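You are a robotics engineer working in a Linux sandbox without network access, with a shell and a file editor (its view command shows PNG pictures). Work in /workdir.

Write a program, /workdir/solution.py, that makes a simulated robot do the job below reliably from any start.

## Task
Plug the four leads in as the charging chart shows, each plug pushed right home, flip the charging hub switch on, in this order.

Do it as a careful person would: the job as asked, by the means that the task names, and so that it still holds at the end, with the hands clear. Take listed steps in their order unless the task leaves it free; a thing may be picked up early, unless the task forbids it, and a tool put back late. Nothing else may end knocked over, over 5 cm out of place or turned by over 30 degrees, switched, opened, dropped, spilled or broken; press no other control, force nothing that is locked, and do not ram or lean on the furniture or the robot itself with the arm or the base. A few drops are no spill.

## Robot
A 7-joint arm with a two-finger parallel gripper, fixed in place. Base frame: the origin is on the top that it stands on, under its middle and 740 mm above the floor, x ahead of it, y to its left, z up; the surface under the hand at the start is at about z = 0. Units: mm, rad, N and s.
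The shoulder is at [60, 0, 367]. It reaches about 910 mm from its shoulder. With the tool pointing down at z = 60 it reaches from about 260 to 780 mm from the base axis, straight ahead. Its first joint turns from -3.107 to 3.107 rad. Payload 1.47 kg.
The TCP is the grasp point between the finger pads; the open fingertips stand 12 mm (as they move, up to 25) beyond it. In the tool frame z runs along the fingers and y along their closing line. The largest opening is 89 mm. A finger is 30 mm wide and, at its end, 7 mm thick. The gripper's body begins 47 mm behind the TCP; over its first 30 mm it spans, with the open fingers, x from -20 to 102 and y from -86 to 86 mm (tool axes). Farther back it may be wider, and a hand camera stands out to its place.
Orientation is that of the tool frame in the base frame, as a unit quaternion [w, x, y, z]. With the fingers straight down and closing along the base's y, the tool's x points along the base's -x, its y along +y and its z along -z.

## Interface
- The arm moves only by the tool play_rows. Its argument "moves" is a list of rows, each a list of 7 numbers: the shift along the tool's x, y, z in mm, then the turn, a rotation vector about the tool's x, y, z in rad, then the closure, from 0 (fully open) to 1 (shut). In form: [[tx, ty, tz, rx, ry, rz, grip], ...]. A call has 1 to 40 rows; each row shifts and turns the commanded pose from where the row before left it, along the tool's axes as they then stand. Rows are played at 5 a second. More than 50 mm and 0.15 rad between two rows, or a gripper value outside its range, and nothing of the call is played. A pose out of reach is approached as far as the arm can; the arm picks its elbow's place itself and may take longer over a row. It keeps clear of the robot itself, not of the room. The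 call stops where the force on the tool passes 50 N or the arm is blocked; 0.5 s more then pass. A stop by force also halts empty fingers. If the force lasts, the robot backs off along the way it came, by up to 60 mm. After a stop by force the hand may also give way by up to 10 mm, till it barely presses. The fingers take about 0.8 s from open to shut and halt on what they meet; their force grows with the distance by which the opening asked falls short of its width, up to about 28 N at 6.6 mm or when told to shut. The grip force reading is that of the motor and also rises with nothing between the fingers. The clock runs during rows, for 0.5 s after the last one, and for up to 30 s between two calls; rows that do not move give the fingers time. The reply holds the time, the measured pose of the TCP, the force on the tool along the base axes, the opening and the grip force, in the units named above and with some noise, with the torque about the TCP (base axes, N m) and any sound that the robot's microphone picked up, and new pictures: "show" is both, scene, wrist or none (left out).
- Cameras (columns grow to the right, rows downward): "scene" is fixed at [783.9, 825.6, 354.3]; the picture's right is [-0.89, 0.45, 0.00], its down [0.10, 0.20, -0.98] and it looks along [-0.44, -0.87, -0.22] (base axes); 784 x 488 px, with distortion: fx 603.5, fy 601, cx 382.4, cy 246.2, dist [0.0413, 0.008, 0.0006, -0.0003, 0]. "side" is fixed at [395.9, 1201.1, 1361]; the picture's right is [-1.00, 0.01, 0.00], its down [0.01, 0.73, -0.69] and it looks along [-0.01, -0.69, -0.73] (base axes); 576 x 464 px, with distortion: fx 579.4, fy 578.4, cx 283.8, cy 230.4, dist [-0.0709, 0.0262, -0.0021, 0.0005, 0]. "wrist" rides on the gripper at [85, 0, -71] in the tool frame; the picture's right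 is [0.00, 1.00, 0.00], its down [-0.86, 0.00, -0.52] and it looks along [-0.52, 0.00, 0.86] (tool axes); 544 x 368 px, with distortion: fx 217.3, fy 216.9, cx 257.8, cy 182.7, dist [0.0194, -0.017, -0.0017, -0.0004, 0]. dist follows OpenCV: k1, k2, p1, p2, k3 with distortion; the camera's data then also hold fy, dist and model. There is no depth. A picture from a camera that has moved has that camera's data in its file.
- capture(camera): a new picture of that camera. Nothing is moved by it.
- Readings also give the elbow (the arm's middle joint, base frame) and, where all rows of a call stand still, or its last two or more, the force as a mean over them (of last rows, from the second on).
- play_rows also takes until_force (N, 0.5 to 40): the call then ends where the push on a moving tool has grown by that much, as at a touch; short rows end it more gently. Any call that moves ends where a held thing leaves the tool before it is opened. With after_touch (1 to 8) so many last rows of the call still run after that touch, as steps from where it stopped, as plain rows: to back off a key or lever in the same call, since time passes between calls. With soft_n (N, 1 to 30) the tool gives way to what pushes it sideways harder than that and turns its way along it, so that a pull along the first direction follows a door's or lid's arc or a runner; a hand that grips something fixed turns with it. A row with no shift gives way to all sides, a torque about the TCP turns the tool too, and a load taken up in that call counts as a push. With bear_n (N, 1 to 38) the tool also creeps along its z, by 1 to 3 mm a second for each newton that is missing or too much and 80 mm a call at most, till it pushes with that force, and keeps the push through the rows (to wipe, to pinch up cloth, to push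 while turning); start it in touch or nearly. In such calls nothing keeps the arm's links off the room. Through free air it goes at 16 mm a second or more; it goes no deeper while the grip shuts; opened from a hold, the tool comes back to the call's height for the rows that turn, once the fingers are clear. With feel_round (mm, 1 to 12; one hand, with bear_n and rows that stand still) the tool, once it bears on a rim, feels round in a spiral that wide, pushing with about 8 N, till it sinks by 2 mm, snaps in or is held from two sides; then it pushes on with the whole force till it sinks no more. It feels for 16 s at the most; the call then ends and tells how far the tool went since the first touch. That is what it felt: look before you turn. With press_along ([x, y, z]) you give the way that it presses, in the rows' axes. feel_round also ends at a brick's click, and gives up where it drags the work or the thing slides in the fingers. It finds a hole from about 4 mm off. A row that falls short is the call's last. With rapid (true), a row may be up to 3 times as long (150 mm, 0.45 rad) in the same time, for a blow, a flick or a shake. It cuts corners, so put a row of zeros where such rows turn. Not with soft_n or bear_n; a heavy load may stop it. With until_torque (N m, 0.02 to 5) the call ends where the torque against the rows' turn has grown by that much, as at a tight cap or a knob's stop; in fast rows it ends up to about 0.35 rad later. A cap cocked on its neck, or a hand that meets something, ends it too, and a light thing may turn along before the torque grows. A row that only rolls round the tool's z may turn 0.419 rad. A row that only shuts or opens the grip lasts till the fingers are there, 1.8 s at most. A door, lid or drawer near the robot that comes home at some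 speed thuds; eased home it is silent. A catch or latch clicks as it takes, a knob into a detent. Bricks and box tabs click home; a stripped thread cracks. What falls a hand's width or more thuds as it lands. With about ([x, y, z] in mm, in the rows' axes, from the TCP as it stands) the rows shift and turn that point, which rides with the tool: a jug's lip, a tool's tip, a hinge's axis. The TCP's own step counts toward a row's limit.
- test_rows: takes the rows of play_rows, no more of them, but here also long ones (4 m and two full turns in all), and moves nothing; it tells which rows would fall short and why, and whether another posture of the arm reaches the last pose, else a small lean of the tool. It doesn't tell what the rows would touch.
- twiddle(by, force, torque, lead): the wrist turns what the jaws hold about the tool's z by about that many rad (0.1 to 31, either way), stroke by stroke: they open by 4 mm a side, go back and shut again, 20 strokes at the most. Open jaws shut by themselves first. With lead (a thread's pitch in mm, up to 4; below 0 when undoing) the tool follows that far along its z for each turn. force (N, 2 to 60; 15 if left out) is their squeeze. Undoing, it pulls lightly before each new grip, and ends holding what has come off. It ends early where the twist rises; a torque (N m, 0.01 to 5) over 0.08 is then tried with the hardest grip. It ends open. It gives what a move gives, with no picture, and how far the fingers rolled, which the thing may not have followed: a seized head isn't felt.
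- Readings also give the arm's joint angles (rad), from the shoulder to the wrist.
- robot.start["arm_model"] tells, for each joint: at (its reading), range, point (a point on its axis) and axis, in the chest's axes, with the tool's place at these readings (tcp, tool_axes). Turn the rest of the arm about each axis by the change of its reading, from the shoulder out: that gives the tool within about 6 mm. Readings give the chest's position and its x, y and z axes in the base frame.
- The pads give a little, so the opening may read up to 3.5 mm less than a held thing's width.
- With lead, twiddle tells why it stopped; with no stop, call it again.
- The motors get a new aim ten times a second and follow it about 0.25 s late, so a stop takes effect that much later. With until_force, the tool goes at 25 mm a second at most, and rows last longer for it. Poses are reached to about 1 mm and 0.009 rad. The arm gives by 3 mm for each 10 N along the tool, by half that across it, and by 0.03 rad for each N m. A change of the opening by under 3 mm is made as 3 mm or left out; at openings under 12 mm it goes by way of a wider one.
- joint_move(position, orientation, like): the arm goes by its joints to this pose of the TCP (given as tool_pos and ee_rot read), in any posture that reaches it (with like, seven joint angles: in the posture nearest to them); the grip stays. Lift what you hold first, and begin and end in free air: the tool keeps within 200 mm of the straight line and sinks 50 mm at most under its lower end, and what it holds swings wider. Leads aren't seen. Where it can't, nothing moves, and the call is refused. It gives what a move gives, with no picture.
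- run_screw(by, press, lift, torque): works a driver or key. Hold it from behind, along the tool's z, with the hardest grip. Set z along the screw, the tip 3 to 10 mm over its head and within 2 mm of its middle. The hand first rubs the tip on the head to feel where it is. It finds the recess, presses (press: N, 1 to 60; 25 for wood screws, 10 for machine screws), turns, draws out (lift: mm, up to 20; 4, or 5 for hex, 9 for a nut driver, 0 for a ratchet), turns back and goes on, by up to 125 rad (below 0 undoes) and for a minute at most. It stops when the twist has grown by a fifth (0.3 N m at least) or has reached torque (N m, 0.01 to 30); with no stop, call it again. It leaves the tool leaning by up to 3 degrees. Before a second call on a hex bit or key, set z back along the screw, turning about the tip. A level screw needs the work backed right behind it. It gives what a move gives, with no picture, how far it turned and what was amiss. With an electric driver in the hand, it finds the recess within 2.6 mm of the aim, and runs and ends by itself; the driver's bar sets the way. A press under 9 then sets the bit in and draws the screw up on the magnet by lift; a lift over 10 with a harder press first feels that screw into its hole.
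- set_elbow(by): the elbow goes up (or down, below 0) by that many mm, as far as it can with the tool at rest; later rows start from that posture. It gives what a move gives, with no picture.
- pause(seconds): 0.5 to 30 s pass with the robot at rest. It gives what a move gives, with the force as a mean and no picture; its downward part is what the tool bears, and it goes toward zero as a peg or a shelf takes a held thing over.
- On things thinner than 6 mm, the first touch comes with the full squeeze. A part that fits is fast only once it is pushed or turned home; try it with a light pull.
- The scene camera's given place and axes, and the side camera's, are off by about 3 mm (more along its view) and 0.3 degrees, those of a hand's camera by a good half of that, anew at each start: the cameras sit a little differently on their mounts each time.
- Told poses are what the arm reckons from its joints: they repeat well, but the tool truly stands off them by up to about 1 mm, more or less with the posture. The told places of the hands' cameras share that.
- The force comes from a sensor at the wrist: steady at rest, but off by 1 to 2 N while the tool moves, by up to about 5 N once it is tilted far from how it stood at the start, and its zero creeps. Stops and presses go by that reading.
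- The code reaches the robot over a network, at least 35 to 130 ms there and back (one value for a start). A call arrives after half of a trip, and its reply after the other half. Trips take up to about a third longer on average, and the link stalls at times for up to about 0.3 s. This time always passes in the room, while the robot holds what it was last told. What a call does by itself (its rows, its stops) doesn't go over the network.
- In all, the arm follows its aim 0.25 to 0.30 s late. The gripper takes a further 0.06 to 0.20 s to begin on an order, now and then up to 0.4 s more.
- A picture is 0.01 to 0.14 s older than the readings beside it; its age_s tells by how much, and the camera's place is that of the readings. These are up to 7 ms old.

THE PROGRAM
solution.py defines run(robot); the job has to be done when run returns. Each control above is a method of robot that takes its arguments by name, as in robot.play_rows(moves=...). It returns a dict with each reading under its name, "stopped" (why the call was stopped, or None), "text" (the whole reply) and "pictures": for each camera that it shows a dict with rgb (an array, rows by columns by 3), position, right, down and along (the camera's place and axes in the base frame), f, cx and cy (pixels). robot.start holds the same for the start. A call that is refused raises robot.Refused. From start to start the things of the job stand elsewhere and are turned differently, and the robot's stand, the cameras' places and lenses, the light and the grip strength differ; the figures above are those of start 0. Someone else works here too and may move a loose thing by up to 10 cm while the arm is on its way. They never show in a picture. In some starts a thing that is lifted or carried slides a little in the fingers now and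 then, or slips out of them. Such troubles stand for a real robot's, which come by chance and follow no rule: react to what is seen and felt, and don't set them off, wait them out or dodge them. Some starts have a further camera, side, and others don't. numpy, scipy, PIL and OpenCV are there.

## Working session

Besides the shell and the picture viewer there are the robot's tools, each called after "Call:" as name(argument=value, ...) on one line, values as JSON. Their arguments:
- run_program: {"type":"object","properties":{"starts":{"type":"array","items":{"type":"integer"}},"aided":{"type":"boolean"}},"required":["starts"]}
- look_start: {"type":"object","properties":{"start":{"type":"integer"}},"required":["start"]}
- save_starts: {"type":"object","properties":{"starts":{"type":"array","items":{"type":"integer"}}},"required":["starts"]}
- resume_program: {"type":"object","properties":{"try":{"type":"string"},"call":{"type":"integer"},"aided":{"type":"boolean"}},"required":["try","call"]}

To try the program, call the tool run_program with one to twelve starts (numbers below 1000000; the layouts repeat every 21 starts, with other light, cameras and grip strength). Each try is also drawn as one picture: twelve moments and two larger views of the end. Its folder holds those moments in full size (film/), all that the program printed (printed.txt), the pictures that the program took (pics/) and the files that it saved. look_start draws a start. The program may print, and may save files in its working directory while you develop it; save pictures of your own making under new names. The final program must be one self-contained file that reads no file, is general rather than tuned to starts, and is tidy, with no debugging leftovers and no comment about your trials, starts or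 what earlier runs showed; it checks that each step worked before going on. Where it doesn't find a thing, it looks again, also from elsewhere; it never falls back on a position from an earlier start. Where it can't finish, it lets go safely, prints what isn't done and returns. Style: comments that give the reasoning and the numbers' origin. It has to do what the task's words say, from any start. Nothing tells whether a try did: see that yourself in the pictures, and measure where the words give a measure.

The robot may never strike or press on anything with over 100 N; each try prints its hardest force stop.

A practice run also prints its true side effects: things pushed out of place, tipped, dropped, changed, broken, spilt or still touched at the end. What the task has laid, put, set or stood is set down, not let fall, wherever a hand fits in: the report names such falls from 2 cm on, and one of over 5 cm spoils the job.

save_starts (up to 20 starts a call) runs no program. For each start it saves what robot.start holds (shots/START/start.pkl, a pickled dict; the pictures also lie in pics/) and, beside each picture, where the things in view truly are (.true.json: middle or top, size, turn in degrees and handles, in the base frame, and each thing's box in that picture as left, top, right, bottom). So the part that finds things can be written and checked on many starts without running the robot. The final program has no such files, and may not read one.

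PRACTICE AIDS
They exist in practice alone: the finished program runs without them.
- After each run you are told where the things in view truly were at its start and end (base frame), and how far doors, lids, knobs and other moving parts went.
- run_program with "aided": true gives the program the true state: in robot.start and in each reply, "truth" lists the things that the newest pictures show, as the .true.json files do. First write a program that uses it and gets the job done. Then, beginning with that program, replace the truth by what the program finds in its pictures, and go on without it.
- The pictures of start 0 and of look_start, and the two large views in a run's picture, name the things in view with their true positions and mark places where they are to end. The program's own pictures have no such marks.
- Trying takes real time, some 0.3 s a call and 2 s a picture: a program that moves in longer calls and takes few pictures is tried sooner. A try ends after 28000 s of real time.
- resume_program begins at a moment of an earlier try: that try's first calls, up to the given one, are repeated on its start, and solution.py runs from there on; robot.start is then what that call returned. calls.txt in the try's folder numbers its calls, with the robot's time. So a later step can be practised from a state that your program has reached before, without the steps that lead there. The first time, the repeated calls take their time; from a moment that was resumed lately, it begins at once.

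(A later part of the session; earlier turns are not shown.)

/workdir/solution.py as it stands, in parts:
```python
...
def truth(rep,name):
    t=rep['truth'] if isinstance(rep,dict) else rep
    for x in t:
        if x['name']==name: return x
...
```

```bash
mkdir -p /workdir/src; cd /workdir/src; cat > a_head.py <<'E'
"""Plug four leads into a charging hub and its docks as the chart shows, then switch the hub on.

The hand camera finds the hub, the docks, the chart and the plugs. Each plug is taken from above
by its sides, measured in the fingers, lined up with its socket and pushed till it snaps home.
A plug that lies badly is first laid out in the open. Units are mm, rad and N.
"""
import itertools

import cv2
import numpy as np
from scipy import ndimage
from scipy.optimize import least_squares
from scipy.spatial.transform import Rotation

UP = np.array([0.0, 0.0, 1.0])


class Trouble(Exception):
    """A step did not work out; the caller looks again or tries another way."""


# ---------------------------------------------------------------- geometry

def unit(v):
    return v / np.linalg.norm(v)


def heading(yaw):
    return np.array([np.cos(yaw), np.sin(yaw), 0.0])


def wrap(angle):
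    return (angle + np.pi) % (2 * np.pi) - np.pi


def turn(rotvec):
    return cv2.Rodrigues(np.asarray(rotvec, float))[0]


def turn_between(a, b):
    """The rotation vector, in a's axes, that takes the frame a to the frame b."""
    return Rotation.from_matrix(a.T @ b).as_rotvec()


def frame(yaw, pitch=0.0, roll=0.0):
    """Axes of a thing whose x points along yaw, raised by pitch, and that is rolled about its x."""
    return turn([0, 0, yaw]) @ turn([0, -pitch, 0]) @ turn([roll, 0, 0])


def tool_frame(yaw, lean=0.0, roll=0.0):
    """Fingers down and the camera looking along yaw; lean puts the fingertips ahead of the wrist."""
    return frame(yaw, 0.0, roll) @ turn([0, -lean, 0]) @ np.diag([-1.0, 1.0, -1.0])


def box_points(x, y, z, spacing=14.0):
    """Points spread over the faces of the box that spans the three ranges."""
    axes = [np.linspace(a, b, int(np.ceil(abs(b - a) / spacing)) + 1) for a, b in (x, y, z)]
    grid = np.stack(np.meshgrid(*axes, indexing="ij"), -1)
    shell = np.ones(grid.shape[:3], bool)
    shell[1:-1, 1:-1, 1:-1] = False
    return grid[shell]


def box_distance(points, low, high):
    """Distance of points from an axis-aligned box, below zero inside it."""
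    d = np.maximum(low - points, points - high)
    return np.linalg.norm(np.maximum(d, 0), axis=-1) + np.minimum(d.max(-1), 0)


class View:
    """A picture with its camera's model; shift corrects the camera's told place."""

    def __init__(self, picture, shift=0.0):
        self.rgb = np.asarray(picture["rgb"], np.float32)
        self.place = np.asarray(picture["position"], float) + shift
        u, _, v = np.linalg.svd(np.array([picture[k] for k in ("right", "down", "along")], float))
        self.axes = u @ v
        self.focal = np.array([picture["f"], picture.get("fy", picture["f"])])
        self.centre = np.array([picture["cx"], picture["cy"]])
        self.dist = np.asarray(picture.get("dist", np.zeros(5)), float)
        self.free = np.ones(self.rgb.shape[:2], np.float32)     # 0 where the hand hides the room

    def pixel(self, points):
        q = (np.asarray(points, float) - self.place) @ self.axes.T
        depth = np.maximum(q[..., 2], 1.0)
        x, y = q[..., 0] / depth, q[..., 1] / depth
        k1, k2, p1, p2, k3 = self.dist
        r = np.minimum(x * x + y * y, 2.6)      # the lens model folds back beyond the picture's corners
        g = 1 + r * (k1 + r * (k2 + r * k3))
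        bent = np.stack([x * g + 2 * p1 * x * y + p2 * (r + 2 * x * x),
                         y * g + p1 * (r + 2 * y * y) + 2 * p2 * x * y], -1)
        return bent * self.focal + self.centre

    def ray(self, pixels):
        pixels = np.asarray(pixels, float)
        matrix = np.array([[self.focal[0], 0, self.centre[0]], [0, self.focal[1], self.centre[1]], [0, 0, 1]])
        flat = cv2.undistortPoints(pixels.reshape(-1, 1, 2), matrix, self.dist).reshape(pixels.shape)
        rays = np.concatenate([flat, np.ones(flat.shape[:-1] + (1,))], -1) @ self.axes
        return rays / np.linalg.norm(rays, axis=-1, keepdims=True)

    def on_plane(self, pixels, point, normal):
        rays = self.ray(pixels)
        return self.place + rays * ((point - self.place) @ normal / (rays @ normal))[..., None]

    def sample(self, image, points):
        """The image's values where a grid of points shows; zero outside the picture."""
        at = np.clip(self.pixel(points), -9, 9999).astype(np.float32)
        return cv2.remap(image, at[..., 0], at[..., 1], cv2.INTER_LINEAR)


def plane_grid(origin, across, along, columns, rows):
    return origin + columns[None, :, None] * across + rows[:, None, None] * along
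E
cat > b_arm.py <<'E'


# ---------------------------------------------------------------- the arm

FULL_OPENING = 89.0
FINGER_HALF = 15.0                          # a finger is 30 wide
CAMERA_AT = np.array([85.0, 0.0, -71.0])    # the hand camera's place in the tool frame
SWIVEL = 0.55       # elbow this far to the right: clear of the shoulder's and the wrist's dead points
NEUTRAL = np.array([1.7, -0.5, -1.5, 2.45, -0.7, 0.85, -1.65])     # such a posture, ahead of the base


def finger_reach(gap):
    """How far the fingertips stand beyond the TCP; felt on the table at five openings."""
    return np.interp(gap, [0, 27, 44, 70, 89], [25.6, 25.6, 24.3, 19.5, 13.0])


def hand_boxes(gap):
    """The hand as boxes in the tool frame, measured in side pictures; the fingertips come first."""
    tip, inner = finger_reach(gap), gap / 2
    knuckle = 62 + 24 * gap / FULL_OPENING
    boxes = []
    for x, y, z in (((-15, 15), (inner, inner + 7), (tip - 14, tip)),
                    ((-16, 16), (inner, inner + 14), (tip - 45, tip - 14)),
                    ((-13, 13), (inner, (inner + knuckle) / 2 + 8), (tip - 58, tip - 42)),
                    ((-13, 13), (min(inner, 20), knuckle), (-65, tip - 58))):
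        boxes += [(x, y, z), (x, (-y[1], -y[0]), z)]
    return boxes + [((-28, 28), (-52, 52), (-85, -44)), ((-39, 39), (-56, 56), (-150, -85)),
                    ((-59, -39), (-22, 22), (-117, -80)),       # a box on the body's front
                    ((72, 108), (-16, 16), (-96, -61)),         # the camera
                    ((39, 75), (-7, 7), (-125, -85)),           # its strut
                    ((-42, 42), (-42, 42), (-260, -150))]       # the wrist


class Kinematics:
    """The arm's joints as robot.start describes them."""

    def __init__(self, start):
        model, chest = start["arm_model"], np.array(start["chest position"])
        self.zero, self.limits = np.array(model["at"]), np.array(model["range"])
        self.points = np.array(model["point"]) + chest
        self.axes = np.array([unit(np.array(a)) for a in model["axis"]])
        self.tcp, self.tool = np.array(model["tcp"]) + chest, np.array(model["tool_axes"]).T

    def forward(self, joints):
        """The tool's place and axes, and a point on each joint's axis."""
        rot, shift, points = np.eye(3), np.zeros(3), []
        for point, axis, angle in zip(self.points, self.axes, joints - self.zero):
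            points.append(rot @ point + shift)
            step = turn(axis * angle)
            shift = shift + rot @ (point - step @ point)
            rot = rot @ step
        return rot @ self.tcp + shift, rot @ self.tool, np.array(points)

    @staticmethod
    def swivel(points):
        """How far the elbow is swung to the right about the line from shoulder to wrist."""
        line = unit(points[5] - points[1])
        up = unit(UP - line * line[2])
        elbow = points[3] - points[1]
        return np.arctan2(elbow @ np.cross(line, up), elbow @ up)

    def posture(self, place, axes, swivel=SWIVEL):
        """Joint angles for a pose, followed out from the neutral posture; None if out of range."""
        def miss(joints, goal, goal_axes):
            p, r, points = self.forward(joints)
            return np.r_[p - goal, 200 * turn_between(goal_axes, r), 60 * (self.swivel(points) - swivel)]

        joints = NEUTRAL
        first, first_axes, _ = self.forward(joints)
        spin = turn_between(first_axes, axes)
        for share in (0.25, 0.5, 0.75, 1.0):
            goal = (first + share * (place - first), first_axes @ turn(share * spin))
            fit = least_squares(miss, joints, args=goal, max_nfev=15)
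            joints = fit.x
        inside = np.all((joints > self.limits[:, 0]) & (joints < self.limits[:, 1]))
        return joints if inside and np.abs(fit.fun[:6]).max() < 1 else None


class Arm:
    """Moves in the base frame, keeping track of the commanded pose that the rows add to."""

    def __init__(self, robot):
        self.robot = robot
        self.kinematics = Kinematics(robot.start)
        self.camera_shift = np.zeros(3)     # true less told place of the hand camera, tool frame
        self.opening = FULL_OPENING
        self.sounds = ""
        self.note(robot.start)
        self.aim, self.aim_axes = self.place, self.axes

    def note(self, reply):
        w, x, y, z = reply["ee_rot"]
        self.place = np.array(reply["tool_pos"], float)
        self.axes = Rotation.from_quat([x, y, z, w]).as_matrix()
        self.force = np.array(reply["force"], float)
        self.gap = reply["finger_gap"]
        self.joints = np.array(reply["joint angles"], float)
        self.stopped = reply["stopped"]
        self.sounds += " ".join(line for line in reply["text"].splitlines() if line.startswith("heard"))

    def heard(self, sound):
        return sound in self.sounds

    def rows(self, poses, step=40.0, spin=0.13, start=None):
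        place, axes = start or (self.aim, self.aim_axes)
        closure = float(np.clip(1 - self.opening / FULL_OPENING, 0, 1))
        rows = []
        for goal, goal_axes in poses:
            shift, rotvec = goal - place, turn_between(axes, goal_axes)
            count = int(max(1, np.ceil(np.linalg.norm(shift) / step), np.ceil(np.linalg.norm(rotvec) / spin)))
            for k in range(count):
                now = axes @ turn(rotvec * k / count)
                rows.append([*map(float, now.T @ shift / count), *map(float, rotvec / count), closure])
            place, axes = goal, goal_axes
        return rows

    def play(self, rows, **options):
        """Plays rows; False if the robot stopped early or fell short."""
        for first in range(0, len(rows), 40):
            part = rows[first:first + 40]
            self.note(self.robot.play_rows(moves=part, **options))
            for row in part:
                self.aim = self.aim + self.aim_axes @ row[:3]
                self.aim_axes = self.aim_axes @ turn(row[3:6])
            off, twist = self.place - self.aim, turn_between(self.aim_axes, self.axes)
            load = np.linalg.norm(self.force)
            # The arm gives by up to 0.7 mm for each newton; more than that is a row that fell short.
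            short = np.linalg.norm(off) > 4 + 0.8 * load or np.linalg.norm(twist) > 0.04 + 0.003 * load
            if self.stopped or short:
                self.aim, self.aim_axes = self.place, self.axes
                return False
            if load < 2.5:      # in free air the readings scatter round the robot's aim: follow them slowly
                self.aim, self.aim_axes = self.aim + 0.3 * off, self.aim_axes @ turn(0.3 * twist)
        return True

    def move(self, poses, step=40.0, spin=0.13, **options):
        return self.play(self.rows(poses, step, spin), **options)

    def shift(self, by, step=40.0, **options):
        return self.move([(self.aim + by, self.aim_axes)], step, **options)

    def reaches(self, poses):
        """Whether the robot says that it can follow these poses from where it stands."""
        try:
            reply = self.robot.test_rows(moves=self.rows(poses, 400.0, 1.0))
        except self.robot.Refused:
            return False
        return "every row is in reach" in reply["text"]

    def grip(self, opening):
        self.opening = opening
        self.play(self.rows([(self.aim, self.aim_axes)] * 3))

    def swivel(self):
        return self.kinematics.swivel(self.kinematics.forward(self.joints)[2])

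    def take_posture(self, place, axes, joints):
        x, y, z, w = map(float, Rotation.from_matrix(axes).as_quat())
        self.note(self.robot.joint_move(position=[*map(float, place)], orientation=[w, x, y, z],
                                        like=[*map(float, joints)]))
        self.aim, self.aim_axes = self.place, self.axes

    def look(self):
        """A picture from the hand camera, with what the hand hides marked."""
        picture = self.robot.capture(camera="wrist")["pictures"]["wrist"]
        view = View(picture, self.axes @ self.camera_shift)
        for box in hand_boxes(self.gap)[:9]:
            corners = np.array(list(itertools.product(*box))) @ self.axes.T + self.place
            outline = cv2.convexHull(np.clip(view.pixel(corners), -3000, 3000).round().astype(np.int32))
            cv2.fillConvexPoly(view.free, outline, 0.0)
        view.tool = (self.place, self.axes)
        return view
E
cat > ../dev_rec.py <<'E'


# ======== development only ========
import pickle
class Rec:
    def __init__(s,robot):
        s._r=robot; s.start=robot.start; s.Refused=robot.Refused; s.log=[]; s.tag=''; s.last=robot.start; s.truth={}; s.n=0
        s._t(robot.start)
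    def _t(s,rep):
        for t in rep.get('truth') or []: s.truth[t['name']]=t
    def __getattr__(s,name):
        f=getattr(s._r,name)
        def g(**k):
            s.n+=1
            rep=f(**k); s._t(rep)
            if 'tool_pos' in rep: s.last=rep
            if name=='capture':
                pic=dict(rep['pictures'][k['camera']]); pic['rgb']=cv2.imencode('.png',np.asarray(pic['rgb']),[cv2.IMWRITE_PNG_COMPRESSION,1])[1]
                e=dict(tag=s.tag,n=s.n,cam=k['camera'],pic=pic,p=s.last['tool_pos'],q=s.last['ee_rot'],gap=s.last['finger_gap'],truth=rep.get('truth'),t=s.last['time_s'])
                with open('log.pkl','ab') as fh: pickle.dump(e,fh)
            return rep
        return g
U_=np.array([.70711,.70711,0]);N_=np.array([-.70711,.70711,0])
E
cat > ../t4.py <<'E'
def run(robot):
    r=Rec(robot); a=Arm(r); Y=-np.pi/4
    sw=np.array(r.truth['charging hub switch']['centre']); sw[2]=0
    def cam(tag,c,lean,roll=0):
        R=tool_frame(Y,lean,roll); p=c-R@CAMERA_AT
        if not a.reaches([(p,R)]): print('no reach',tag,r.test_rows(moves=a.rows([(p,R)],400,1.))['text']); return
        ok=a.move([(p,R)]); print(tag,ok,(a.place-p).round(1),a.joints,round(a.swivel(),2),r.last['time_s']); r.tag=tag; a.look()
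    print(a.joints,a.swivel())
    p=np.array([430,60,350.]);R=tool_frame(Y,-.2); q=a.kinematics.posture(p,R); print(q)
    a.take_posture(p,R,q); print(r.last['text']); r.tag='over'; a.look()
    cam('chart',sw+60*U_+60*N_+330*UP,.55)
    cam('s0',sw+60*U_+200*N_+330*UP,-.35)
    cam('sL',sw+300*U_+200*N_+300*UP,-.3)
    cam('dL',sw+340*U_+220*N_+150*UP,.35)
    cam('dL2',sw+340*U_+190*N_+95*UP,.45)
    cam('h1',sw+60*U_+210*N_+110*UP,.45)
    cam('h2',sw+60*U_+130*N_+190*UP,0)
    cam('h3',sw+60*U_+200*N_+200*UP,0.1)
    cam('sR',sw-180*U_+200*N_+300*UP,-.3)
    cam('dR',sw-200*U_+210*N_+170*UP,.3)
    cam('dR2',sw-220*U_+180*N_+120*UP,.3)
    R=tool_frame(Y,.21); a.grip(14)
    for u in (-275,-165):
        P=[(sw+u*U_+n*N_+z*UP,R) for n,z in ((100,100),(92,52),(68,52))]
        print(u,r.test_rows(moves=a.rows(P,400,1.))['text'])
    cam('h3b',sw+60*U_+200*N_+200*UP,0.1)
    for u,roll in ((285,0),(395,0),(395,.2),(395,.4),(395,.6),(395,.7)):
        R=tool_frame(Y,.21,roll)
        P=[(sw+u*U_+n*N_+z*UP-22*R[:,2],R) for n,z in ((95,80),(87,29),(63,29))]
        print(u,roll,r.test_rows(moves=a.rows(P,400,1.))['text'])
E
cd ..; cat src/a_head.py src/b_arm.py dev_rec.py t4.py > solution.py
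```

```text
(no output)
```

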